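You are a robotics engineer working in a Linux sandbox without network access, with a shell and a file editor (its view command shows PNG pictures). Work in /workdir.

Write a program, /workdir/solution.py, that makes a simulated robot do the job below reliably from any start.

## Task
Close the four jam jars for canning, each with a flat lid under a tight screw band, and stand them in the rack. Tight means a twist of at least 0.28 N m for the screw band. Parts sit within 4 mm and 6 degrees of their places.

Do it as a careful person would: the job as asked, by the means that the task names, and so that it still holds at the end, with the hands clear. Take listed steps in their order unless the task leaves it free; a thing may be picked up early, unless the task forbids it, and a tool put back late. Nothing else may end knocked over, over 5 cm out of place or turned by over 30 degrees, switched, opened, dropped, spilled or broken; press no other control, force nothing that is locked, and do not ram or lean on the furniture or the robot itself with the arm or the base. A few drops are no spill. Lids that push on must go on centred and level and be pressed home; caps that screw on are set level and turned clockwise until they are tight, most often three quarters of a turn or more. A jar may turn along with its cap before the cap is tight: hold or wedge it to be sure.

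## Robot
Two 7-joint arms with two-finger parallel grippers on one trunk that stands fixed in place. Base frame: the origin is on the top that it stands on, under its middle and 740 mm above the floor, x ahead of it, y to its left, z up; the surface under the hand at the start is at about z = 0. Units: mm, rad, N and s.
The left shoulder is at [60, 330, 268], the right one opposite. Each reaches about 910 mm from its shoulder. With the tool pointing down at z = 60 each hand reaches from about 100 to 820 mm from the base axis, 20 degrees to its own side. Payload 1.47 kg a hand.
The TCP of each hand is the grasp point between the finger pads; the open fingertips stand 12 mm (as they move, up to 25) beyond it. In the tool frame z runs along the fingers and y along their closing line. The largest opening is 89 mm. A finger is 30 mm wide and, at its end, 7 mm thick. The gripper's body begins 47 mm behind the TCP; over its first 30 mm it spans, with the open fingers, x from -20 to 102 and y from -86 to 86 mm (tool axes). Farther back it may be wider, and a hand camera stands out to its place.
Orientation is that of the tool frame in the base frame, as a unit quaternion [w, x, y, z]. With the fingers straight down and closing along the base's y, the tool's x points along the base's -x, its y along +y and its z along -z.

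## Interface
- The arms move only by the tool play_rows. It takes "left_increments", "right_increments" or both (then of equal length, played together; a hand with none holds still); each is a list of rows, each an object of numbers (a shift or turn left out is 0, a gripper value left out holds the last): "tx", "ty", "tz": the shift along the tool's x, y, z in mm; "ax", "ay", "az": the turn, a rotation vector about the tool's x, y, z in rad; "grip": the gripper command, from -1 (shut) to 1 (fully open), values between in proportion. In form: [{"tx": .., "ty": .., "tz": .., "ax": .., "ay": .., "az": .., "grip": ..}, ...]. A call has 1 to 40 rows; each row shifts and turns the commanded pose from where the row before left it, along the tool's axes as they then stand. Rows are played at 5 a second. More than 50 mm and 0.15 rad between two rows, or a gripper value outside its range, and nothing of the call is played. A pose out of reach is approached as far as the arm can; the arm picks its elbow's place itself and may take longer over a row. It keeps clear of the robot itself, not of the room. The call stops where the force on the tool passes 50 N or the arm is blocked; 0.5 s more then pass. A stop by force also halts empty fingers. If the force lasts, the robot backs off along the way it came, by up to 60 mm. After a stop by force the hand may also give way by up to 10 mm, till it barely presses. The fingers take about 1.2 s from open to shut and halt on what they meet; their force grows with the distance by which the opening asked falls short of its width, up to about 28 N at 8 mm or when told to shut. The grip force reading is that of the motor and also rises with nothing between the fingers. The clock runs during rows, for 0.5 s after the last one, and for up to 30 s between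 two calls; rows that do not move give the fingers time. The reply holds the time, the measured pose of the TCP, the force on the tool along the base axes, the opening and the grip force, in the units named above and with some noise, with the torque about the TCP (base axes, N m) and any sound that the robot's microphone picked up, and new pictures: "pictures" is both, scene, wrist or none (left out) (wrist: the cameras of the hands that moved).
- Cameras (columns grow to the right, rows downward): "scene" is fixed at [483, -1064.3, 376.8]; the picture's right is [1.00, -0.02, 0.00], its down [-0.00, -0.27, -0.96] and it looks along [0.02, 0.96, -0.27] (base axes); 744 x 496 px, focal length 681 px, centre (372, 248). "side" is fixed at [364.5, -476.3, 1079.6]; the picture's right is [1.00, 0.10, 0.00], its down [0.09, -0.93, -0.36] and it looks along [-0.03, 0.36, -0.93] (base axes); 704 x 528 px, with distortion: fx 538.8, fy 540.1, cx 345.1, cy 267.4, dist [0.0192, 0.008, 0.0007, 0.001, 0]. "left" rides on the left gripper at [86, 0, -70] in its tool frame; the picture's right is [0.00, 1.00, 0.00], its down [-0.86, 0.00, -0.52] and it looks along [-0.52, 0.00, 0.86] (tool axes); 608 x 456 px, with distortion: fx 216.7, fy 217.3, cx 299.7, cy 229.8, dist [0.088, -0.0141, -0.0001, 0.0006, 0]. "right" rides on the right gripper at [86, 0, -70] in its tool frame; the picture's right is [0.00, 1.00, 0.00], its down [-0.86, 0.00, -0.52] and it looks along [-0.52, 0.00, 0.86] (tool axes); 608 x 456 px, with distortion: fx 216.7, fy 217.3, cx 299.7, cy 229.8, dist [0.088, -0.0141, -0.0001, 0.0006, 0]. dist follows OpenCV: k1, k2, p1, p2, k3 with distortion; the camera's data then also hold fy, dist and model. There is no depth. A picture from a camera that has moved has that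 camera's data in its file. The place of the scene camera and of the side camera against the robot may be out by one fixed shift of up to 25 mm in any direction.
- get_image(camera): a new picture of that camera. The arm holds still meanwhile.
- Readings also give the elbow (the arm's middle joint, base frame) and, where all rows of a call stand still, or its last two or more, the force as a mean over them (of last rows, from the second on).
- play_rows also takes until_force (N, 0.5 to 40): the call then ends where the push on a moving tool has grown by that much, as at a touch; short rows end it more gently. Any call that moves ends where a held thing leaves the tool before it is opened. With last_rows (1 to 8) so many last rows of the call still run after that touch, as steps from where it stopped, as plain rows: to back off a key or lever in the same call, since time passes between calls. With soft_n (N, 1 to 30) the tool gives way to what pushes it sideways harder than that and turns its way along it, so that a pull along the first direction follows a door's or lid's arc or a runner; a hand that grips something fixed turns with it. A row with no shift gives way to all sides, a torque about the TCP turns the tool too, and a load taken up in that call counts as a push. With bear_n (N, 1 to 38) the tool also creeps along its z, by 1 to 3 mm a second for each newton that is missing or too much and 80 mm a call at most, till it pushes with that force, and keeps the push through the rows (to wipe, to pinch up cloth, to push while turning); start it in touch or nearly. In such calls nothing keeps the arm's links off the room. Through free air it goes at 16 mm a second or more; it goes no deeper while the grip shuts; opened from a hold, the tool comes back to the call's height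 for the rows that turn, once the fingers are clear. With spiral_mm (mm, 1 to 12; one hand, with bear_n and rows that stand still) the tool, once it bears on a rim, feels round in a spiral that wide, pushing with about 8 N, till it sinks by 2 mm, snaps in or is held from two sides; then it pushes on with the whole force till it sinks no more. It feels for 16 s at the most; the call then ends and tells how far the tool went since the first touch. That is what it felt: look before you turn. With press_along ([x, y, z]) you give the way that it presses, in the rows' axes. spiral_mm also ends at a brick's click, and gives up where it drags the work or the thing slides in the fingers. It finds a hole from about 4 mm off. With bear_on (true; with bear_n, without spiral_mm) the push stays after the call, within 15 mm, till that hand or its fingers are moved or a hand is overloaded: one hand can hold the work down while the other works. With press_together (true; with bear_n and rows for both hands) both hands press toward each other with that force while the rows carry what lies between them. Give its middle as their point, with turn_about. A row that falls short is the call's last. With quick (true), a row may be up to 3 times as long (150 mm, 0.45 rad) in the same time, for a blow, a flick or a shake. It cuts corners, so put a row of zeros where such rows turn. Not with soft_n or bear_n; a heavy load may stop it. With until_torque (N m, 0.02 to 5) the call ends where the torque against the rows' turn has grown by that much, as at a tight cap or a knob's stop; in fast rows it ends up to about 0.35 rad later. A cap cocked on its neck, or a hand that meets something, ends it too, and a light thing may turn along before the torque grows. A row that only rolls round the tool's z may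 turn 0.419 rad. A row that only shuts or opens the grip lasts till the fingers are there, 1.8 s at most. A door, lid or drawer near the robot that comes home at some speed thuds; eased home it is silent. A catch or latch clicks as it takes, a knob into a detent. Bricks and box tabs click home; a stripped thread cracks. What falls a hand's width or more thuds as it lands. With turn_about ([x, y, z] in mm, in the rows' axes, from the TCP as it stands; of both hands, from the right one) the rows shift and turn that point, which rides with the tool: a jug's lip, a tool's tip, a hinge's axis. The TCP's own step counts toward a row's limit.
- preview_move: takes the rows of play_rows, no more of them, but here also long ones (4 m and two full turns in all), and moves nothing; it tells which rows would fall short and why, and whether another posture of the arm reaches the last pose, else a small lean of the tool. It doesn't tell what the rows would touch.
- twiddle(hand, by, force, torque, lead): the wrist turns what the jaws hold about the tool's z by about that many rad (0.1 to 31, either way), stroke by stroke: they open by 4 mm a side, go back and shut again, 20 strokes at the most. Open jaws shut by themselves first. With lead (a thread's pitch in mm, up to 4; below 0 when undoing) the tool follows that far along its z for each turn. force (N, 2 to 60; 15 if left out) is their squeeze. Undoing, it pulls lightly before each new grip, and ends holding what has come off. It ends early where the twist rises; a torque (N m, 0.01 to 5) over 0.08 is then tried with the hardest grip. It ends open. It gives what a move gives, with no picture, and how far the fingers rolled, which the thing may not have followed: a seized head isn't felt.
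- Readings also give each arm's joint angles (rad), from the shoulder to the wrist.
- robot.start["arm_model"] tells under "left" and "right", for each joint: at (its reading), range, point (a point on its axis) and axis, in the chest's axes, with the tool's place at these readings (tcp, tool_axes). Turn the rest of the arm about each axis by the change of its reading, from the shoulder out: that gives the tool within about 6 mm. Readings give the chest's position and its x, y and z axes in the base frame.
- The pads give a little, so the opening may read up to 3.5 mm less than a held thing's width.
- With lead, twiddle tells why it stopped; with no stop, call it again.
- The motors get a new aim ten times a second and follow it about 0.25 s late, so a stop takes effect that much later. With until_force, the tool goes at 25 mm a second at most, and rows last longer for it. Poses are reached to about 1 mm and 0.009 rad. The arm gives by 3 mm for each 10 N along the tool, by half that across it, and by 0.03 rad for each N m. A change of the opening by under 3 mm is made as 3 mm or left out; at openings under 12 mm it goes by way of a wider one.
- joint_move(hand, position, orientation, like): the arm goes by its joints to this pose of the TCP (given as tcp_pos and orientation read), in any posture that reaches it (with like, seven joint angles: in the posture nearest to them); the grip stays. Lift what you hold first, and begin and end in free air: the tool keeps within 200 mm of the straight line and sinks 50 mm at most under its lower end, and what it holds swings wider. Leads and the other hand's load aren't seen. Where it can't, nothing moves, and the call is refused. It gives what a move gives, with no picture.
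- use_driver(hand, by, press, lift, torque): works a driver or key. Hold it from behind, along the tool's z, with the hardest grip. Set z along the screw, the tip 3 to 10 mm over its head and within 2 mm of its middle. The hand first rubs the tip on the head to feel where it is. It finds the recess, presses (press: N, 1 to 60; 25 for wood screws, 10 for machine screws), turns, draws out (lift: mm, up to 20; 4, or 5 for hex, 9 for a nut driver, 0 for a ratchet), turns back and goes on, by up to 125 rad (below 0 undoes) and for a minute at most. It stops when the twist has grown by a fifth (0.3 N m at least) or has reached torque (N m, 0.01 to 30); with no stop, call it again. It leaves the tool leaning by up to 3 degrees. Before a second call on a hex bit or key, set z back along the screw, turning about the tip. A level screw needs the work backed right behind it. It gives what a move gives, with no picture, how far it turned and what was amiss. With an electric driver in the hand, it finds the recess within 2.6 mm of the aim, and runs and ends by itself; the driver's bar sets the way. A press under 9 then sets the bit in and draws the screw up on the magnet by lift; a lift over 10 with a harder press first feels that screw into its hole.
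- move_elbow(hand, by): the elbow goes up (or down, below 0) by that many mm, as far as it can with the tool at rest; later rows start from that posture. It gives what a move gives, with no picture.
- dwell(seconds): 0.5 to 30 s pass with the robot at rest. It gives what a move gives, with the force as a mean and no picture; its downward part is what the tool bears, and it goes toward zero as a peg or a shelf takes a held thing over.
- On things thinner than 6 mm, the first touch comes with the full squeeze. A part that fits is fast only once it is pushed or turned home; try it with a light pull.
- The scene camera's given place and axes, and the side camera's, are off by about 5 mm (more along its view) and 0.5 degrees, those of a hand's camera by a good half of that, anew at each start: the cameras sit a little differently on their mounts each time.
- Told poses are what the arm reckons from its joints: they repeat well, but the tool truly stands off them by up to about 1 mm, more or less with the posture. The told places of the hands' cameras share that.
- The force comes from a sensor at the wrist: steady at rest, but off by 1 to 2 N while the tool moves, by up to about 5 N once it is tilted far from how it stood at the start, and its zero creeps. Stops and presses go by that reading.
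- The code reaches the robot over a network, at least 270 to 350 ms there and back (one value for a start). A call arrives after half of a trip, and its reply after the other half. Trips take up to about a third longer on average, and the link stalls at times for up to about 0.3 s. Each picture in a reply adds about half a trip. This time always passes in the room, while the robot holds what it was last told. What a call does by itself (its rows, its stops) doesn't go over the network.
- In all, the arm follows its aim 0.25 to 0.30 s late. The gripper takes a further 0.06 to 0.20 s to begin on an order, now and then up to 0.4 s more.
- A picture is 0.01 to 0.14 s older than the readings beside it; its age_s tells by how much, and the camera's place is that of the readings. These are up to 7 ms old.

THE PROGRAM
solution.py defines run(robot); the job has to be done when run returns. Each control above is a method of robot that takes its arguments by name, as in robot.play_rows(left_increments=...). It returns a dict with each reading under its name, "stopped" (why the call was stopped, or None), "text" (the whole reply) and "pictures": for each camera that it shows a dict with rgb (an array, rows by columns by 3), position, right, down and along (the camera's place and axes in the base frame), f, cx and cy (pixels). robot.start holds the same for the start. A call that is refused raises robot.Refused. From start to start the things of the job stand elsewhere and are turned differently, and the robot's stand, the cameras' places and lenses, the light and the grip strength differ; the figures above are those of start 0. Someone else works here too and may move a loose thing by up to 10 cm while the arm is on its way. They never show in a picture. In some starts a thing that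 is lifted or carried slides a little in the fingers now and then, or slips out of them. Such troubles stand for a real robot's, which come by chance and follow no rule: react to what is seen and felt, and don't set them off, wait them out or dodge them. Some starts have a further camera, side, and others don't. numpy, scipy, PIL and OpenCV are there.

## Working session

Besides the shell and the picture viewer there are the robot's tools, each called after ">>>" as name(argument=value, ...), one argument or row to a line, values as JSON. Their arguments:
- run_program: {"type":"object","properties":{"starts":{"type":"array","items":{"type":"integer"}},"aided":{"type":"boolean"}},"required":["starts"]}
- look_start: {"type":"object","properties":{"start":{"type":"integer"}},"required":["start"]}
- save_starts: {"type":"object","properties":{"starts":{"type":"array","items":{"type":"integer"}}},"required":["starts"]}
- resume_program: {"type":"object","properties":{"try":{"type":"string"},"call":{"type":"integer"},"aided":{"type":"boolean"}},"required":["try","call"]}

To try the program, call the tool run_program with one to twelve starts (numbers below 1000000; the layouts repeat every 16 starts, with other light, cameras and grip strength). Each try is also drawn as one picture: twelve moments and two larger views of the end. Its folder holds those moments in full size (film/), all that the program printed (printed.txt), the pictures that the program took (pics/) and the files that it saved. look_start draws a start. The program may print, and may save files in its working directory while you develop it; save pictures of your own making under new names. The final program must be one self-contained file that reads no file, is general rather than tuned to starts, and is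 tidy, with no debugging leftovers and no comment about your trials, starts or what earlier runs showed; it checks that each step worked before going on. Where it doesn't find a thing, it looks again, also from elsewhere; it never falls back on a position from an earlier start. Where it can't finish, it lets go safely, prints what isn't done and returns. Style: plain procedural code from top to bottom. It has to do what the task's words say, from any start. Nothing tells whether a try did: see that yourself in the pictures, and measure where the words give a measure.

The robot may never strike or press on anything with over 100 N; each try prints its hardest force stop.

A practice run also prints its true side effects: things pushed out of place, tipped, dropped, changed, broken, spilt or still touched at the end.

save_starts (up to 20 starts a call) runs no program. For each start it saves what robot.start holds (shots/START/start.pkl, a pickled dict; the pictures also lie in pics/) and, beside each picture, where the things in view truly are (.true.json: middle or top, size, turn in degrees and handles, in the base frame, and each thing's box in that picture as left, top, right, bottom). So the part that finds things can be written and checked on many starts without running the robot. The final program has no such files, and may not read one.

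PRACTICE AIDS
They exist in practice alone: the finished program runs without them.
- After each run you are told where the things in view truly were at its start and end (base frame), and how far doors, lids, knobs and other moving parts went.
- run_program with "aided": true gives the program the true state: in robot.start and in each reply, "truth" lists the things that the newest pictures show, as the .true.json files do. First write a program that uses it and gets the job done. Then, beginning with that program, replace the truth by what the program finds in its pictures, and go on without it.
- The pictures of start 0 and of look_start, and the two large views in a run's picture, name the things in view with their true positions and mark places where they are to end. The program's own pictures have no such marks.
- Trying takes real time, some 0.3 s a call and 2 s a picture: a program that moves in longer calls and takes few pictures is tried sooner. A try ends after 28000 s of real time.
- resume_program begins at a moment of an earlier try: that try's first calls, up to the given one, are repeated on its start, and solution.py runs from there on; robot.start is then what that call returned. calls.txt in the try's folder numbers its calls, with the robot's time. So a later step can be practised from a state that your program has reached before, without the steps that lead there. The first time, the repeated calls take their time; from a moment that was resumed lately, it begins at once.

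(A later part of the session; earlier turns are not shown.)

```bash
cd /workdir; ls runs | tail -20; cat dev/sh.sh; wc -l parts/*
```

```text
025_start150
025_start152
025_start156
025_start158
026_start1
026_start14
026_start3
026_start7
027_start1
027_start14
027_start3
027_start7
028_start163
028_start165
028_start166
028_start167
028_start169
028_start170
028_start171
028_start173
tidy(){ sed 's/; the commanded.*//; s/stopped in row/STOP/; s/ play_//; s/(left hand)//; s/(right hand)//; s/the torque grew by the amount asked//' | cut -c1-${1:-170}; }
export OMP_NUM_THREADS=1
brief(){ for d in "$@"; do echo "== $d $(grep -h 'twist_home' $d/printed.txt | awk '{printf "%.2f ", $3}') lower: $(grep -h '   lower' $d/printed.txt | awk '{printf "%s ", $NF}')"; grep -E "went wrong|MOVED|SLID|CRASH|Error|REFUSED|PREVIEW|Not done|All four|While clear" $d/printed.txt | cut -c1-${W:-200} | uniq -c | head -${N:-12}; done; }
  174 parts/p10_head.py
   26 parts/p15_read.py
  145 parts/p20_kin.py
  230 parts/p25_clear.py
  130 parts/p30_move.py
  132 parts/p40_cam.py
   53 parts/p45_room.py
   82 parts/p50_rack.py
  112 parts/p55_things.py
  112 parts/p58_look.py
  174 parts/p59_survey.py
  317 parts/p60_handle.py
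  271 parts/p70_job.py
   85 parts/p90_run.py
 2043 total
```

```bash
cd /workdir; source dev/sh.sh; N=8 W=170 brief runs/028_*
```

```text
== runs/028_start163 0.45 0.46 0.55 0.49  lower: 0.4 0.1 0.3 1.2 0.5 0.8 0.7 0.3 0.0 0.3 1.3 0.4 -0.3 0.9 0.6 
      1    MOVED jar [ -40. -132.   76.] [ -56.8 -146.3   76. ] []
      1 A step went wrong: the fingers met something above the band
      1    MOVED band [ 140.  -219.7   14.5] [  76.8 -196.6   14.5] []
      1 All four jars are closed tight and stand in the rack.
== runs/028_start165 0.52 0.58 0.56 0.57  lower: 0.1 0.0 0.1 0.1 0.6 0.4 0.4 1.6 0.5 1.7 1.3 0.2 0.3 0.9 0.8 1.4 1.1 0.9 0.4 0.5 0.7 1.4 1.1 1.1 1.7 0.6 -0.3 0.8 0.6 0.9 1.0 0.9 0.2 0.8 0.3 1.9 1.3 0.8 1.0 0.7 0.6 1.0 1.0 0.6 0.8 1.3 0.1 r 
      1 A step went wrong: the job makes no headway
      1 CRASH Traceback (most recent call last):
      1     if state["reading"]["time"] > 2000: raise RuntimeError("time cap")
      1 RuntimeError: time cap
== runs/028_start166 0.58 0.49 0.56 0.41  lower: 5.3 1.9 0.2 0.5 0.2 -0.7 0.7 -0.9 -0.3 -0.2 0.3 1.8 -0.1 -0.0 -0.1 
      1   [495] joint_move r REFUSED it found no way there; nothing moved [279. -71. 204.] [0.46, -0.87, 1.14, 2.99, -1.21, 0.64, -0.7]
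      1   [497] joint_move r REFUSED it found no way there; nothing moved [279. -71. 204.] [0.46, -0.87, 1.14, 2.99, -1.21, 0.64, -0.7]
      1   [499] joint_move r REFUSED it found no way there; nothing moved [279. -71. 204.] [0.46, -0.87, 1.14, 2.99, -1.21, 0.64, -0.7]
      1   [500] joint_move r REFUSED it found no way there; nothing moved [268. -61. 229.] [0.55, -0.88, 1.1, 2.97, -1.16, 0.72, -0.77]
      1   [502] joint_move r REFUSED it found no way there; nothing moved [279. -71. 204.] [0.46, -0.87, 1.14, 2.99, -1.21, 0.64, -0.7]
      1   [504] joint_move r REFUSED it found no way there; nothing moved [279. -71. 204.] [0.46, -0.87, 1.14, 2.99, -1.21, 0.64, -0.7]
      1   [505] joint_move r REFUSED it found no way there; nothing moved [274. -63. 231.] [0.54, -0.89, 1.06, 2.98, -1.19, 0.7, -0.77]
      1   [507] joint_move r REFUSED it found no way there; nothing moved [274. -63. 231.] [0.54, -0.89, 1.06, 2.98, -1.19, 0.7, -0.77]
== runs/028_start167 0.39 0.54 0.45 0.53  lower: 1.7 -0.1 -0.2 1.0 1.6 0.6 0.3 -0.2 0.6 0.5 0.1 -0.3 0.1 0.6 
      1    SLID [-2.8 -0.4 12.8] by [-2.8 -0.4  4.3] lean -0.011 []
      1    SLID [-0.2 -0.6  6.2] by [-0.2 -0.6 -2.6] lean -0.032 []
      1 All four jars are closed tight and stand in the rack.
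== runs/028_start169 0.44 0.43 0.51 0.60  lower: 0.1 0.5 0.9 1.7 -0.1 0.9 1.6 -0.0 1.3 2.7 -0.2 0.3 0.5 
      1 A step went wrong: the lid slipped in the left hand
      1 All four jars are closed tight and stand in the rack.
== runs/028_start170 0.52 0.52 0.50 0.43  lower: 1.2 0.6 1.2 0.5 0.8 0.7 0.1 0.2 1.0 2.2 -0.3 0.0 2.1 
      1 All four jars are closed tight and stand in the rack.
== runs/028_start171 0.56 0.51 0.53 0.60  lower: 0.2 2.1 0.9 0.5 2.3 -0.1 0.6 2.8 0.3 -0.0 0.6 2.1 0.2 0.2 0.3 
      1 All four jars are closed tight and stand in the rack.
== runs/028_start173 0.54 0.58 0.61 0.59  lower: 0.2 0.2 -0.3 1.3 1.1 0.7 1.0 0.9 -0.6 0.5 1.0 2.0 -0.1 0.3 0.5 
      1 All four jars are closed tight and stand in the rack.
```

```bash
cd /workdir; source dev/sh.sh; grep -vE "^\s*\[[0-9]+\] " runs/028_start165/printed.txt | tidy 170 | tail -120 | head -100; wc -l runs/028_start165/printed.txt
```

```text
   hold [ 1.1 -0.9  8.2] by [ 1.  -0.9 -0.6] lean -0.014 []
   lower [255.   15.   80.5] -> 1.0
TAKE right jar[255.5  14.7  80.5] 0.0 (real 2899)
   pin jar [254.8  14.   80.5] by [-0.7 -0.6  0. ] []
SET_ASIDE right (real 2918)
   hold [ 0.6 -0.6  8.4] by [ 1.1 -0.6 -0.7] lean -0.013 []
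   lower [255.   15.   80.5] -> 0.9
TAKE right jar[254.8  15.4  80.5] 0.0 (real 2951)
   pin jar [254.3  14.2  80.5] by [-0.6 -1.2  0. ] []
SET_ASIDE right (real 2970)
   hold [-0.8 -0.9  8.7] by [ 0.2 -0.9 -0.3] lean -0.008 []
   lower [255.   15.   80.5] -> 0.2
TAKE right jar[254.3  14.7  80.5] 0.0 (real 3011)
   pin jar [254.4  14.5  80.5] by [ 0.2 -0.3  0. ] []
SET_ASIDE right (real 3031)
   hold [ 1.  -0.9  8.4] by [ 0.9 -0.9 -0.8] lean -0.006 []
   lower [255.   15.   80.5] -> 0.8
TAKE right jar[254.5  14.2  80.5] 0.0 (real 3073)
   pin jar [254.3  13.3  80.5] by [-0.3 -0.8  0. ] []
SET_ASIDE right (real 3092)
   hold [ 0.4 -0.9  8.6] by [ 0.7 -0.9 -0.4] lean -0.004 []
   lower [255.   15.   80.5] -> 0.3
TAKE right jar[254.7  14.5  80.5] 0.0 (real 3125)
   pin jar [254.6  14.   80.5] by [-0.1 -0.6  0. ] []
SET_ASIDE right (real 3145)
   hold [ 0.  -0.8  7.6] by [ 0.3 -0.8 -1.5] lean -0.013 []
   lower [255.   15.   80.5] -> 1.9
TAKE right jar[255.1  15.4  80.5] 0.0 (real 3179)
   pin jar [254.6  14.6  80.5] by [-0.5 -0.8  0. ] []
SET_ASIDE right (real 3203)
   hold [ 0.5 -0.6  8. ] by [ 0.4 -0.6 -1.2] lean -0.005 []
   lower [255.   15.   80.5] -> 1.3
TAKE right jar[254.8  15.1  80.5] 0.0 (real 3240)
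   pin jar [254.3  14.5  80.5] by [-0.4 -0.6  0. ] []
SET_ASIDE right (real 3262)
   hold [-0.5 -0.7  8.2] by [ 0.3 -0.7 -0.6] lean -0.011 []
   lower [255.   15.   80.5] -> 0.8
TAKE right jar[255.8  15.5  80.5] 0.0 (real 3297)
   pin jar [255.4  14.9  80.5] by [-0.3 -0.6  0. ] []
SET_ASIDE right (real 3314)
   hold [ 0.6 -0.9  8. ] by [ 0.9 -0.9 -0.5] lean -0.017 []
   lower [255.   15.   80.5] -> 1.0
TAKE right jar[255.5  15.1  80.5] 0.0 (real 3350)
   pin jar [254.3  13.8  80.5] by [-1.2 -1.3  0. ] []
SET_ASIDE right (real 3369)
   hold [-0.  -0.8  8.7] by [ 0.3 -0.8 -0.4] lean -0.008 []
   lower [255.   15.   80.5] -> 0.7
TAKE right jar[254.1  14.6  80.5] 0.0 (real 3402)
   pin jar [254.5  14.   80.5] by [ 0.4 -0.6  0. ] []
SET_ASIDE right (real 3421)
   hold [-0.1 -0.7  8.1] by [ 0.5 -0.7 -0.5] lean -0.009 []
   lower [255.   15.   80.5] -> 0.6
TAKE right jar[254.3  14.8  80.5] 0.0 (real 3458)
   pin jar [254.8  14.3  80.5] by [ 0.5 -0.5  0. ] []
SET_ASIDE right (real 3479)
   hold [ 0.5 -0.7  8.4] by [ 0.8 -0.7 -0.7] lean -0.010 []
   lower [255.   15.   80.5] -> 1.0
TAKE right jar[253.9  14.   80.5] 0.0 (real 3508)
   pin jar [254.1  12.7  80.5] by [ 0.1 -1.3  0. ] []
SET_ASIDE right (real 3525)
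   hold [ 0.9 -0.5  8.5] by [ 1.  -0.5 -0.6] lean -0.006 []
   lower [255.   15.   80.5] -> 1.0
TAKE right jar[254.8  14.9  80.5] 0.0 (real 3553)
   pin jar [254.6  13.8  80.5] by [-0.2 -1.1  0. ] []
SET_ASIDE right (real 3576)
   hold [ 0.3 -1.4  8.4] by [ 0.4 -1.4 -0.6] lean -0.011 []
   lower [255.   15.   80.5] -> 0.6
TAKE right jar[255.   15.8  80.5] 0.0 (real 3614)
   pin jar [255.3  14.7  80.5] by [ 0.3 -1.1  0. ] []
SET_ASIDE right (real 3635)
   hold [ 0.4 -0.5  8. ] by [ 0.7 -0.5 -0.6] lean -0.003 []
   lower [255.   15.   80.5] -> 0.8
TAKE right jar[254.9  14.5  80.5] 0.0 (real 3667)
   pin jar [254.1  14.2  80.5] by [-0.8 -0.3  0. ] []
SET_ASIDE right (real 3688)
   hold [ 0.1 -1.1  7.7] by [ 0.1 -1.1 -0.7] lean -0.011 []
   lower [255.   15.   80.5] -> 1.3
TAKE right jar[255.4  15.2  80.5] 0.0 (real 3716)
   pin jar [256.1  14.7  80.5] by [ 0.6 -0.6  0. ] []
SET_ASIDE right (real 3734)
   hold [ 0.9 -1.   8.7] by [ 0.8 -1.  -0.2] lean -0.008 []
   lower [255.   15.   80.5] -> 0.1
TAKE right jar[254.5  14.5  80.5] 0.0 (real 3767)
   pin jar [254.5  13.3  80.5] by [-0.  -1.2  0. ] []
SET_ASIDE right (real 3786)
   hold [ 1.1 -0.3  7.9] by [ 1.2 -0.3 -1.1] lean -0.004 []
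CRASH Traceback (most recent call last):
  File "solution.py", line 2118, in run
    try: _run(robot)
         ~~~~^^^^^^^
  File "solution.py", line 2035, in run
    work()
    ~~~~^^
  File "solution.py", line 1995, in work
    use_load(loaded_hands()[0])
    ~~~~~~~~^^^^^^^^^^^^^^^^^^^
  File "solution.py", line 1908, in use_load
    return set_aside(hand) if ring is None else stow(hand, ring)
           ~~~~~~~~~^^^^^^
  File "solution.py", line 2081, in w
1203 runs/028_start165/printed.txt
```

```bash
cd /workdir; cat parts/p10_head.py parts/p70_job.py parts/p90_run.py
```

```text
"""Close four jam jars with flat lids and screw bands and stand them in the rack.

The hand cameras find the things. Each jar gets a lid and then a band, which is
run down while the jar stands on the table. One hand then lifts the jar by its
band into the other hand, twists the band tight and lowers the jar into the rack.
Lengths are in mm, angles in rad, forces in N and torques in N m.
"""
import contextlib
import itertools

import cv2
import numpy as np
from scipy import ndimage
from scipy.optimize import least_squares
from scipy.sparse.csgraph import dijkstra
from scipy.spatial import Delaunay
from scipy.spatial.distance import cdist
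from scipy.spatial.transform import Rotation

HANDS = ("left", "right")
OTHER = {"left": "right", "right": "left"}
MIRROR = {"left": -1.0, "right": 1.0}
UP = np.array([0.0, 0.0, 1.0])
FULL_OPENING = 89.0
ARM_GAP = 16.0

# For each kind of thing: its size, how far its top lies beyond the TCP when
# it is held, and the openings that take it in and that hold it.
RADIUS = {"jar": 29.0, "lid": 26.5, "band": 30.5}
HEIGHT = {"jar": 76.0, "lid": 5.0, "band": 14.5}
DEPTH = {"jar": -26.0, "lid": 17.0, "band": 8.5}
OPEN = {"jar": 76.0, "lid": 70.0, "band": 76.0}
SHUT = {"jar": 0.0, "lid": 50.0, "band": 0.0}
# Heights of a lid's top and a band's top.
LID_ON_STAND, LID_ON_JAR, BAND_ON_JAR, BAND_HOME = 25.0, 78.3, 85.5, 80.5
PITCH, JAR_WEIGHT = 4.7, 2.3
# The twist that a band has to bear, and the one that is aimed at.
TIGHT, FIRM = 0.28, 0.41
# The TCP's height when a thing is carried, the longest turn in one go, and
# how far below its top the second hand holds a jar.
HOVER = {"jar": 200.0, "lid": 135.0, "band": 135.0}
STROKE = 4.8
HOLD_BELOW = 48.5
# Loads travel in legs of this length at most, which keeps their speed low.
CARRY_LEG = 90.0
# How far a thing that has caught on its way down is shifted toward the side on which it rests.
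NUDGE = {"jar": -2.0, "lid": -1.0, "band": 1.3}
# The greatest tilt of a band in the fingers that can be put right on the way.
SLIGHT = 0.15
# The leans of the fingers against a thing's axis that are tried where it stands upright, and where it has fallen.
LEANS = (0.0, 0.2, -0.2, 0.4, -0.4, 0.6, 0.8)
FALLEN_LEANS = (0.0, 0.2, -0.2, 0.4, -0.4, -0.8, 0.9, 1.05, 1.2, 1.45, -1.45, 1.75, -1.75, 2.05, -2.05)

# The rims that show in a picture: the mix of colours that falls outward across
# each, its radius, and how far below the top its near and its far half lie.
# Then the share of them that has to fit.
RIMS = {"jar": (((-1, 0, 1), 26.0, 8.5, 2.0), ((1, 0, -1), 22.3, 0.0, 3.5)),
        "lid": (((-1, 2.25, -1), 26.55, 2.0, 0.0),),
        "held lid": (((-1, 2.1, -1), 26.35, 1.0, 0.0),),
        "upturned lid": (((-1, 2, -1), 21.3, 3.0, 0.0), ((1, -2, 1), 25.65, 3.0, 3.0)),
        "band": (((-1, 0, 1), 30.25, 1.4, 0.6), ((1, 0, -1), 22.0, 0.6, 0.9)),
        "upturned band": (((-1, 0, 1), 30.25, 1.4, 0.6), ((1, 0, -1), 22.0, 13.5, 14.0))}
SURE = {"jar": 0.4, "lid": 0.55, "band": 0.55, "tilted jar": 0.5}
# How much a level thing in the fingers seems to be tilted, as the camera sees its rounded edge aslant.
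SEEMING_TILT = {"lid": 0.009, "band": -0.01}
# The colour that marks a thing, and rings (weight, depth below the top, inner
# and outer radius) in which that colour speaks for it or against it.
MARKS = {"jar": ("jam", ((0.4, 9, 0, 22), (0.3, 35, 0, 22), (0.35, 62, 0, 22), (-0.5, 9, 31, 40))),
         "tilted jar": ("jam", ((1.0, 0, 0, 20), (-0.5, 0, 55, 65))),
         "lid": ("gold", ((1.0, 0, 0, 24), (-1.0, 0, 29, 35))),
         "band": ("steel", ((1.0, 0, 23.5, 28.5), (-0.7, 0, 0, 18), (-0.7, 0, 34, 40)))}
# How high the middle of the jam lies in its jar. The outlines of an open and a closed jar as lines between points
# (radius, height above that middle), each with how much jam, gold, steel and any colour at all speak for the jar there.
JAM_MIDDLE = 32.5
GLASS = (((25, 32), (29, 26), (1.0, 0.0, 0.0, -0.5)), ((29, 26), (29, -30), (1.0, 0.0, 0.0, -0.5)),
         ((29, -30), (0, -33), (1.0, 0.0, 0.0, -0.5)))
OUTLINES = {"jar": (*GLASS, ((0, 35), (22, 35), (1.0, 0.0, 0.0, -0.5)), ((22, 43), (26, 43), (-0.4, 0.0, 0.6, -0.1)),
                    ((26, 43), (26, 33), (-0.4, 0.0, 0.6, -0.1))),
            "band": (*GLASS, ((0, 48), (22, 48), (-0.5, 0.7, -0.3, 0.0)), ((22, 48), (30, 48), (-0.4, 0.0, 0.3, -0.2)),
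                     ((30, 48), (30, 33), (-0.4, 0.0, 0.3, -0.2)))}

# The rack's rings and the dark dots in them, from the middle of its plate; its handles lie along x.
RINGS = 45.0 * np.array([[1, 1, 0], [-1, 1, 0], [-1, -1, 0], [1, -1, 0]])
DOTS = (RINGS[:, None] + RINGS * 12 / 45).reshape(-1, 3) + 8.0 * UP
PLATE_TOP, RING_TOP = 8.0, 40.0

# How far a jar has come, and the height of its top then.
BARE, LIDDED, BANDED, TIGHTENED, RACKED = range(5)
JAR_TOPS = (HEIGHT["jar"], LID_ON_JAR, BAND_HOME + 2, BAND_HOME, BAND_HOME + PLATE_TOP)
NEXT_PART = {BARE: "lid", LIDDED: "band"}
# The part of the table that is searched; beyond it the arms keep high.
WORK_MIDDLE, WORK_REACH = np.array([350.0, 0.0, 0.0]), 720.0
# Places from which the left hand surveys the table; the right one uses their mirror images.
LOOKOUTS = ((230, 140), (560, 220), (330, 400), (680, 60), (170, 100), (420, 60), (540, 420), (250, 220), (600, 160))
# How many steps may go wrong, how many moves may be blocked and how often the
# whole table is searched in vain, before the job is given up.
PATIENCE, BUMPS, SEARCHES = 24, 3, 4

# Capsules (link, end, end, radius) round the right arm with all joints at zero,
# from its shoulder. The left arm is its mirror image.
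ARM_CAPSULES = (
    (0, (0, 0, -250), (0, 0, -20), 55), (0, (-75, 0, -245), (-75, 0, -245), 25),
    (2, (0, -10, 0), (0, 72, 0), 52), (2, (0, 75, 50), (0, 75, 105), 50),
    (3, (0, 5, 105), (0, 0, 225), 52), (3, (52, 25, 293), (52, -70, 293), 52),
    (4, (12, -66, 335), (-25, -62, 375), 46), (4, (-25, 0, 380), (-25, 0, 485), 44),
    (5, (-25, -35, 510), (-25, -72, 580), 34), (5, (-25, -62, 635), (-25, 15, 635), 44),
    (6, (-60, 0, 640), (-95, 0, 630), 47), (6, (-101, 0, 670), (-101, 0, 735), 41),
)
# Postures that are tried, as a swing of the elbow and a roll of the forearm.
USUAL = ((0.0, 0.0), (0.6, 0.0), (-0.6, 0.0))
UNUSUAL = ((1.0, 0.0), (-1.0, 0.0), (0.0, 2.7), (0.0, -2.7), (0.6, 2.4), (-0.6, -2.4), (0.4, -2.6), (-0.4, 2.6))
JOINT_WEIGHTS = np.array([1, 1, 1, 1, 0.6, 0.6, 0.3])
# The camera post that stands between the arms.
POST_CAPSULES = (
    (0, (0, 0, 15), (0, 0, 50), 47), (0, (-15, 0, 120), (-190, 0, 760), 23),
    (0, (-85, -20, 94), (48, -15, 94), 18), (0, (-85, 20, 94), (48, 15, 94), 18),
)
# Corners of the leaflet's sheet: along its foot, toward its back, up.
SHEET = np.array([[-210, -96, 0], [210, -96, 0], [210, 38, 265], [-210, 38, 265]], float)

state = {}
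chance = np.random.default_rng(0)


class Trouble(Exception):
    """A step did not work out as planned."""


# ---------------------------------------------------------------- geometry

def wrap(angle):
    return (angle + np.pi) % (2 * np.pi) - np.pi


def heading(angle):
    angle = np.asarray(angle, float)
    return np.stack([np.cos(angle), np.sin(angle), np.zeros_like(angle)], -1)


def bearing(vector):
    return np.arctan2(vector[..., 1], vector[..., 0])


def length(vector):
    return np.linalg.norm(vector, axis=-1)


def apart(a, b):
    """Level distance between places."""
    return length((a - b)[..., :2])


def at_height(place, z):
    return np.array([place[0], place[1], z], float)


def turn(rotation_vector):
    return Rotation.from_rotvec(rotation_vector).as_matrix()


def turn_vector(axes):
    return Rotation.from_matrix(axes).as_rotvec()


def tool_down(yaw, lean=0.0, toward=0.0):
    """Tool axes with the camera on the side yaw and the fingers leaning toward a bearing."""
    x = heading(yaw)
    return turn(lean * np.cross(heading(toward), UP)) @ np.stack([x, np.cross(x, UP), -UP], 1)


def tip_length(opening):
    """How far the fingertips stand beyond the TCP; they swing on links of 55 mm."""
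    return np.sqrt(55.0 ** 2 - (35.5 - (FULL_OPENING - opening) / 2) ** 2) - 30.0


# ---------------------------------------------------------------- closing a jar

def put_lid(hand, jar):
    """Lay the held lid on the jar's mouth and see that it lies in the middle."""
    if not seat(hand, jar, lambda: at_height(jar["top"], LID_ON_JAR), "put", 5.5):
        raise Trouble("the lid does not go down onto its jar")
    mouth = at_height(jar["top"], LID_ON_JAR)
    forget(state["holds"][hand]["thing"])
    jar.update(stage=LIDDED, top=mouth)
    let_go(hand)
    pinpoint(snap(hand), jar)
    jar["skew"] = jar["top"] - mouth
    jar["askew"] = length(jar["skew"]) > min(2.5 + jar["fails"] / 2, 3.5)
    if jar["askew"]:
        raise Trouble("the lid lies off centre")


def lift_lid(hand, jar, lean):
    """Take a lid that does not sit well off its jar. Where the jar comes along, the lid lies flush with it and stays."""
    lid = new_thing("lid", jar["top"])
    grasp(hand, lid, lean)
    if lifts_jar(hand):
        state["holds"][hand]["thing"] = jar
        touch_down(hand, 20)
        let_go(hand)
        jar.update(top=at_height(jar["top"], LID_ON_JAR), skew=np.zeros(3))
    else:
        state["things"].append(lid)
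        jar.update(stage=BARE, top=at_height(jar["top"] - jar["skew"], JAR_TOPS[BARE]), skew=np.zeros(3))
        rise(hand, HOVER["lid"])


def run_band_down(hand, jar):
    """Set the held band on the jar, turn it into the thread under a light push and lift the jar by it."""
    hold = state["holds"][hand]
    if not seat(hand, jar, lambda: at_height(jar["top"] - 0.6 * jar["skew"].clip(-2, 2), BAND_ON_JAR), "screw", 2.5):
        jar["askew"] = True
        raise Trouble("the band does not go down over the lid")
    forget(hold["thing"])
    hold.update(thing=jar, fails=0)
    jar.update(stage=BANDED, top=at_height(jar["top"], JAR_TOPS[BANDED]), skew=np.zeros(3))
    square_up(hand)
    glide(hand, place_of(hand) - 2 * UP, tool_down(bearing(axes_of(hand)[:, 0])))
    screw(hand, STROKE, 0.8 * PITCH * STROKE / (2 * np.pi), 0.2, hold["offset"], until_torque=0.2)
    hold["lean"] = 0.0
    lift_by_band(hand, jar)


def lift_by_band(hand, jar):
    """Lift the band; the weight tells whether its thread has taken the jar along."""
    if not lifts_jar(hand):
        state["holds"][hand]["thing"] = new_thing("band", jar["top"])
        jar.update(stage=LIDDED, top=at_height(jar["top"], LID_ON_JAR))
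        raise Trouble("the band has not taken the thread")
    rise(hand, HOVER["jar"])


def take(hand, thing, lean):
    """Pick a thing up."""
    may_come_off = thing["stage"] == BANDED and not thing["tilt"].any()
    grasp(hand, thing, lean)
    if may_come_off:
        lift_by_band(hand, thing)
    else:
        rise(hand, HOVER[thing["kind"]])


def meetings(hand):
    """Plans for where a hand waits with its jar, how it turns the band, and how the other comes to hold the glass."""
    holder, hold = OTHER[hand], state["holds"][hand]
    tops = np.array(list(itertools.product(range(240, 561, 60), range(-300, 301, 60), (240.0, 290.0))))
    costs = ((400 - apart(tops, state["arms"][hand]["shoulder"])).clip(0) + 2 * tops[:, 2]
             + np.abs(apart(tops, state["arms"][holder]["shoulder"]) - 560) - 3 * np.minimum(clutter_gap(tops), 150))
    costs += 120 * min(hold["thing"]["fails"], 3) * chance.random(len(tops))
    for tried, top in enumerate(tops[np.argsort(costs)[:70]]):
        yaws = bearing(top - state["arms"][hand]["shoulder"]) + np.linspace(2.0, 2.9, 4)
        axes = np.array([tool_down(yaw) for yaw in yaws])
        places = top - axes @ hold["offset"]
        turning = ways_through(hand, [(places, axes @ turn(angle * UP), OPEN["band"], hold)
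                                      for angle in np.linspace(0, STROKE, 13)], resting(holder))
        if not turning or turning[0]["room"] < 4:
            continue
        sides = bearing(top - state["arms"][holder]["shoulder"]) + np.linspace(-2.0, 2.0, 21)
        axes = np.array([tool_down(side + np.pi, 1.4, side) for side in sides])
        places = top - HOLD_BELOW * UP - 8 * heading(sides)
        middles, radii, links = arm_balls(hand, turning[0]["postures"], OPEN["band"])
        holding = ways_through(holder, [(places - back * axes[:, :, 2], axes, FULL_OPENING, None) for back in (75, 35, 0)],
                               (middles, radii - ARM_GAP * (links == 7)))
        holding = [way for way in holding if way["room"] > 4 and np.abs(way["postures"][:, 5]).min() > 0.3]
        there = turning[0]["postures"][0]
        for way, aside in itertools.product(holding[:8 if tried < 30 else 1], (0.0, 0.8)):
            wait, _ = coming = there - aside * np.outer([1, 0], np.eye(7)[0])
            ends, waiting = np.array([state["rests"][holder], way["postures"][0]]), arm_balls(hand, wait, 61, hold)
            if (clearances(hand, wait, 61, hold, resting(holder)).min() > 10
                    and clearances(holder, ends[1], FULL_OPENING, None, waiting).min() > 4
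                    and leg_is_clear(hand, coming, arm_balls(holder, ends[1], FULL_OPENING), coming)
                    and (leg_is_clear(holder, ends, waiting, ends) if tried < 30
                         else find_route(holder, *ends, waiting) is not None)):
                yield wait, turning[0], way
                break


def meet(hand):
    """Bring the held jar in front of the other hand's open fingers. Gives the posture from which it came there."""
    holder = OTHER[hand]
    rest(holder)
    if opening_of(holder) < FULL_OPENING - 3:
        grip(holder, FULL_OPENING)
    for wait, turning, holding in itertools.islice(meetings(hand), 5):
        if travel(hand, wait) and enter(holder, [holding]) and enter(hand, [turning]):
            return wait
        rest(holder)
    raise Trouble("the hands cannot meet")


def twist_of(hand):
    """The torque with which the band resists being turned clockwise, as a mean over a few readings."""
    readings = [state["reading"]] + [call("dwell", seconds=0.5) for _ in range(2)]
    return np.mean([reading[hand + "_torque"][2] for reading in readings])


def twist_home(hand, zero):
    """Turn the band of a jar that is held fast till it is tight. Gives the greatest twist that it bore."""
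    hold, greatest = state["holds"][hand], 0.0
    for _ in range(4):
        first, part = bearing(axes_of(hand)[:, 0]), STROKE / 3 - 0.15
        if not all(screw(hand, part, PITCH * part / (2 * np.pi), 0.037, hold["offset"], until_torque=0.15)
                   for _ in range(3)):
            loaded = 0
            for _ in range(12):
                screw(hand, 0.025, 0.0, 0.013, hold["offset"])
                if state["reading"][hand + "_torque"][2] - zero > 0.1:
                    greatest = max(greatest, twist_of(hand) - zero)
                    loaded += 1
                if greatest > FIRM or loaded == 5:
                    break
        if greatest > FIRM:
            break
        grip_anew(hand, hold, (first + 0.2 - bearing(axes_of(hand)[:, 0])) % (2 * np.pi) - 0.2)
    return greatest


def tighten(hand):
    """Give the glass to the other hand to hold, and twist the band tight."""
    holder, hold, wait = OTHER[hand], state["holds"][hand], meet(hand)
    top = place_of(hand) + axes_of(hand) @ hold["offset"]
    look(hand, None)
    if abs(hold["lean"]) > SLIGHT:
        raise Trouble("the jar has tilted in the fingers")
    level_load(hand, top)
    zero, (outside, axes) = twist_of(hand), state["aims"][holder]
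    glass = place_of(hand) + axes_of(hand) @ (hold["offset"] * [1, 0, 1]) - HOLD_BELOW * UP
    try:
        if not slide(holder, glass - 8 * heading(bearing(axes[:, 2])), step=5, until_force=6):
            raise Trouble("the holding hand met the jar too early")
        grip(holder, SHUT["jar"])
        if not gripping(holder, "jar"):
            raise Trouble("the holding hand missed the jar")
        square_up(hand)
        twist = twist_home(hand, zero)
    finally:
        if gripping(holder, "jar") and not gripping(hand, "band"):
            grip_anew(hand, hold)
        grip(holder, FULL_OPENING)
        slide(holder, outside, axes, step=15)
    if twist < 1.1 * TIGHT:
        raise Trouble(f"the band bore only {twist:.2f} N m")
    hold["thing"].update(stage=TIGHTENED, fails=0)
    hold["fails"] = 0
    if abs(wait[0] - joints(hand)[0]) > 0.4:
        travel(hand, wait)


def free_ring(hand, hold):
    """An empty ring that the hand reaches, as far from the other arm as can be, or None."""
    rings = [k for k in range(len(RINGS)) if all(apart(ring_top(k), drum(thing, 0)).min() > 42 for thing in lying())]
    rings.sort(key=lambda k: -apart(ring_top(k), state["arms"][OTHER[hand]]["shoulder"]))
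    return next((k for k in rings if good_way(hand, "put", hold, ring_top(k))), None)


def stow(hand, ring):
    """Stand the held jar in a ring of the rack and see that it stands there."""
    jar = state["holds"][hand]["thing"]
    if not seat(hand, "rack", lambda: ring_top(ring), "put", 5.0):
        raise Trouble("the jar does not go down into its ring")
    let_go(hand)
    look(hand, jar)
    if length(jar["top"] - ring_top(ring)) > 8:
        raise Trouble("the jar does not stand in its ring")
    jar.update(stage=RACKED, ring=ring, top=ring_top(ring))


# ---------------------------------------------------------------- the job

def can_add(hand, hold, jar):
    """Whether a hand that holds a lid or a band in this way can put it on the jar."""
    if NEXT_PART.get(jar["stage"]) != hold["thing"]["kind"] or jar["askew"] or astray(jar):
        return False
    if hold["thing"]["kind"] == "lid":
        return good_way(hand, "put", hold, jar["top"])
    return abs(hold["lean"]) < SLIGHT and can_screw(hand, jar["top"])


def use_load(hand):
    """Do the next step with what the hand holds; where it cannot, put that down to be taken anew."""
    hold = state["holds"][hand]
    thing = state["busy"] = hold["thing"]
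    if hold["fails"] % 3 == 2 and thing["kind"] != "lid":
        return set_aside(hand)
    if thing["upturned"]:
        return turn_over(hand)
    for jar in sorted(lying("jar"), key=lambda jar: (jar["fails"], jar is not state["jar"])):
        if can_add(hand, hold, jar):
            state["busy"] = jar
            return put_lid(hand, jar) if thing["kind"] == "lid" else run_band_down(hand, jar)
    if thing["stage"] == BANDED and abs(hold["lean"]) < SLIGHT:
        return tighten(hand)
    ring = free_ring(hand, hold) if thing["stage"] == TIGHTENED and hold["by"] == "band" else None
    return set_aside(hand) if ring is None else stow(hand, ring)


def takers(thing):
    """The hands that can take a thing, each with the lean that it needs and how awkward that is."""
    leans = {hand: best_lean(hand, thing) for hand in HANDS}
    return [(hand, lean[0], lean[1] + abs(apart(thing["top"], state["arms"][hand]["shoulder"]) - 450) / 1000
             + thing["tries"] // 2 * chance.random()) for hand, lean in leans.items() if lean]


def open_jars():
    """The jars on which there is something to do, and for which the next part is at hand."""
    return [jar for jar in lying("jar") if jar["stage"] != RACKED and lying(NEXT_PART.get(jar["stage"]))]


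def turn_of(jar):
    """A jar's place in the queue: one that has fallen or come far goes first, unless it keeps giving trouble."""
    return jar["fails"] // (4 if astray(jar) else 2), not astray(jar), -jar["stage"]


def take_next():
    """Pick up the next part for a jar, or else what has to be moved so that part and jar come together."""
    first = min(map(turn_of, open_jars()))
    jars = [(jar, [hand for hand in HANDS if can_screw(hand, jar["top"])]) for jar in open_jars() if turn_of(jar) == first]
    jar, workers = min(jars, key=lambda entry: (entry[0] is not state["jar"], len(entry[1])))
    state["jar"] = state["busy"] = jar
    options = takers(new_thing("lid", jar["top"])) if jar["askew"] and jar["stage"] == LIDDED else []
    jar["askew"] = False
    if options:
        hand, lean, _ = min(options, key=lambda option: option[2])
        return lift_lid(hand, jar, lean)
    if jar["stage"] < BANDED and not astray(jar):
        kind = NEXT_PART[jar["stage"]]
        for part in lying(kind) if workers else []:
            able = takers(part)
            for hand, lean, effort in able:
                direct = (good_way(hand, "put", new_hold(part, lean), jar["top"]) if kind == "lid"
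                          else hand in workers and not lean)
                if direct or kind == "band":
                    cost = (0 if direct else 3 + 2 * part["shifts"]) + 0.5 * sum(not other[1] for other in able)
                    cost += apart(part["top"], jar["top"]) / 700 + 2 * part["fails"]
                    options.append((cost + effort, hand, part, lean))
    if not options or min(option[0] for option in options) > 8.5:
        for hand, lean, effort in takers(jar):
            stuck = jar["stage"] >= BANDED and not jar["tilt"].any() and free_ring(hand, new_hold(jar, lean)) is None
            options.append((8.5 + effort + 4 * jar["shifts"] + 2 * stuck, hand, jar, lean))
    if not options:
        raise Trouble("neither hand can get at a jar")
    _, hand, thing, lean = min(options, key=lambda option: option[0])
    state["busy"] = thing
    return take(hand, thing, lean)


def note_dropped(hand):
    """Note where a thing that has left the fingers is to be looked for; a part may have landed on its jar."""
    thing, state["holds"][hand] = state["holds"][hand]["thing"], None
    thing["top"] = at_height(place_of(hand), levels(thing)[-1])
    lose(thing)
    for jar in lying("jar"):
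        if NEXT_PART.get(jar["stage"]) == thing["kind"] and apart(jar["top"], thing["top"]) < 15:
            forget(thing)
            jar.update(stage=jar["stage"] + 1, found=False, askew=thing["kind"] == "lid")


def make_safe():
    """See what the hands still hold, and lift them clear."""
    call("dwell", seconds=0.5)
    for hand in sorted(HANDS, key=lambda hand: bool(state["holds"][hand])):
        hold = state["holds"][hand]
        state["aims"][hand] = (place_of(hand), axes_of(hand))
        if hold:
            hold["width"] = grip(hand, SHUT[hold["by"]])
            hold["fails"] += 1
            if not gripping(hand, hold["by"]):
                note_dropped(hand)
        if not state["holds"][hand] and opening_of(hand) < OPEN["lid"] - 3:
            grip(hand, OPEN["band"])
        with contextlib.suppress(Trouble):
            rise(hand, HOVER["jar"], 10)


def work():
    """Carry on with the job from where it stands till nothing more can be done."""
    make_safe()
    survey([] if state["rests"] else learn_room())
    for _ in range(60):
        if loaded_hands():
            use_load(loaded_hands()[0])
        elif missing() and state["searches"] < SEARCHES:
            search_again()
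        elif open_jars():
            take_next()
        else:
            return check_rack()
    raise Trouble("the job makes no headway")


def leave(robot):
    """Put down whatever is still held, clear the hands and tell what is not done."""
    for attempt in range(4):
        try:
            make_safe()
            for hand in loaded_hands():
                if attempt < 3:
                    set_aside(hand)
                else:
                    touch_down(hand, place_of(hand)[2])
                    let_go(hand)
            break
        except (Trouble, robot.Refused) as trouble:
            print("While clearing the hands:", trouble)
    if len(racked()) < len(RINGS):
        print(f"Not done: {len(RINGS) - len(racked())} of the jars are not closed tight and standing in the rack.")
    else:
        print("All four jars are closed tight and stand in the rack.")


def run(robot):
    state.clear()
    state.update(robot=robot, reading=robot.start, arms={hand: read_arm(robot.start, hand) for hand in HANDS},
                 post=string_balls(POST_CAPSULES), holds=dict.fromkeys(HANDS), mounts={}, rests={}, stands=[],
                 things=[new_thing(kind, np.zeros(3), False) for kind in RADIUS for _ in RINGS], footprints=[],
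                 leaflet=None, wall=np.zeros((0, 4)), rack=None, rack_found=False, searches=0, bumps=0,
                 jar=None, busy=None)
    state["aims"] = {hand: (place_of(hand), axes_of(hand)) for hand in HANDS}
    for _ in range(PATIENCE):
        try:
            work()
            break
        except (Trouble, robot.Refused) as trouble:
            print("A step went wrong:", trouble)
            if state["busy"]:
                state["busy"]["fails"] += 1
        if state["bumps"] >= BUMPS:
            break
    leave(robot)
```

```bash
cd /workdir; source dev/sh.sh; grep -vE "^\s*\[[0-9]+\] " runs/028_start165/printed.txt | grep -nE "^[A-Z]|rack" | tidy 200 | head -70
```

```text
1:MAKE_SAFE (real 0)
2:LEARN_ROOM (real 1)
4:SURVEY 6 (real 30)
5:CALIBRATE left (real 54)
7:CALIBRATE right (real 73)
9:   STOCK missing 0 jar[83, 123, 76] jar[275, 162, 76] jar[446, -51, 76] jar[485, -216, 76] lid[116, 30, 25] lid[182, 96, 25] lid[524, -381, 25] lid[593, -312, 25] band[608, -498, 14] band[359, 27, 1
10:TAKE left jar[ 83. 123.  76.] 0.2 (real 118)
12:SET_ASIDE left (real 161)
14:TAKE right lid[182.  96.  25.] 0.0 (real 199)
16:PUT_LID right jar[269.9  60.5  76. ] (real 229)
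21:TAKE right band[359.   27.   14.5] 0.0 (real 257)
23:RUN_BAND_DOWN right jar[268.4  62.5  78.3] (real 281)
27:TIGHTEN right (real 341)
30:TWIST_HOME right 0.0 (real 457)
32:STOW right 3 (real 546)
36:TAKE right lid[ 524. -381.   25.] 0.0 (real 624)
38:PUT_LID right jar[275. 162.  76.] (real 644)
43:TAKE right band[ 707.  -339.    14.5] 0.0 (real 684)
45:RUN_BAND_DOWN right jar[272.9 164.5  78.3] (real 711)
49:TIGHTEN right (real 798)
51:TWIST_HOME right 0.0 (real 899)
53:STOW right 0 (real 1020)
57:TAKE right lid[ 593. -312.   25.] 0.0 (real 1095)
59:PUT_LID right jar[446. -51.  76.] (real 1111)
64:TAKE right band[ 608.  -498.    14.5] 0.0 (real 1134)
66:RUN_BAND_DOWN right jar[446.2 -52.6  78.3] (real 1155)
70:TIGHTEN right (real 1210)
72:TWIST_HOME right 0.02 (real 1302)
74:STOW right 1 (real 1400)
78:TAKE right lid[116.  30.  25.] 0.0 (real 1486)
80:PUT_LID right jar[ 485. -216.   76.] (real 1502)
85:TAKE right band[248.  324.   14.5] 0.2 (real 1531)
87:SET_ASIDE right (real 1555)
90:TAKE right band[435.5 -90.   14.5] 0.0 (real 1589)
92:RUN_BAND_DOWN right jar[ 484.1 -214.    78.3] (real 1606)
96:TIGHTEN right (real 1664)
98:TWIST_HOME right 0.02 (real 1765)
100:SET_ASIDE right (real 1867)
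103:TAKE right jar[255.   15.1  80.5] 0.0 (real 1934)
105:SET_ASIDE right (real 1953)
108:TAKE right jar[254.5  14.9  80.5] 0.0 (real 1986)
110:SET_ASIDE right (real 2010)
113:TAKE right jar[255.1  15.3  80.5] 0.0 (real 2053)
115:SET_ASIDE right (real 2075)
118:TAKE right jar[255.4  15.4  80.5] 0.0 (real 2112)
120:SET_ASIDE right (real 2132)
123:TAKE right jar[254.6  14.1  80.5] 0.0 (real 2164)
125:SET_ASIDE right (real 2186)
128:TAKE right jar[255.2  15.5  80.5] 0.0 (real 2228)
130:SET_ASIDE right (real 2248)
133:TAKE right jar[254.5  13.8  80.5] 0.0 (real 2282)
135:SET_ASIDE right (real 2301)
138:TAKE right jar[254.4  14.6  80.5] 0.0 (real 2333)
140:SET_ASIDE right (real 2354)
143:TAKE right jar[255.7  15.4  80.5] 0.0 (real 2390)
145:SET_ASIDE right (real 2409)
148:TAKE right jar[254.5  14.4  80.5] 0.0 (real 2444)
150:SET_ASIDE right (real 2463)
153:TAKE right jar[254.6  14.8  80.5] 0.0 (real 2505)
155:SET_ASIDE right (real 2525)
158:TAKE right jar[255.2  15.   80.5] 0.0 (real 2562)
160:SET_ASIDE right (real 2582)
163:TAKE right jar[255.2  15.4  80.5] 0.0 (real 2621)
165:SET_ASIDE right (real 2641)
168:TAKE right jar[254.4  14.4  80.5] 0.0 (real 2678)
170:SET_ASIDE right (real 2698)
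173:TAKE right jar[254.5  14.6  80.5] 0.0 (real 2732)
175:SET_ASIDE right (real 2752)
178:TAKE right jar[255.4  15.3  80.5] 0.0 (real 2785)
180:SET_ASIDE right (real 2805)
```

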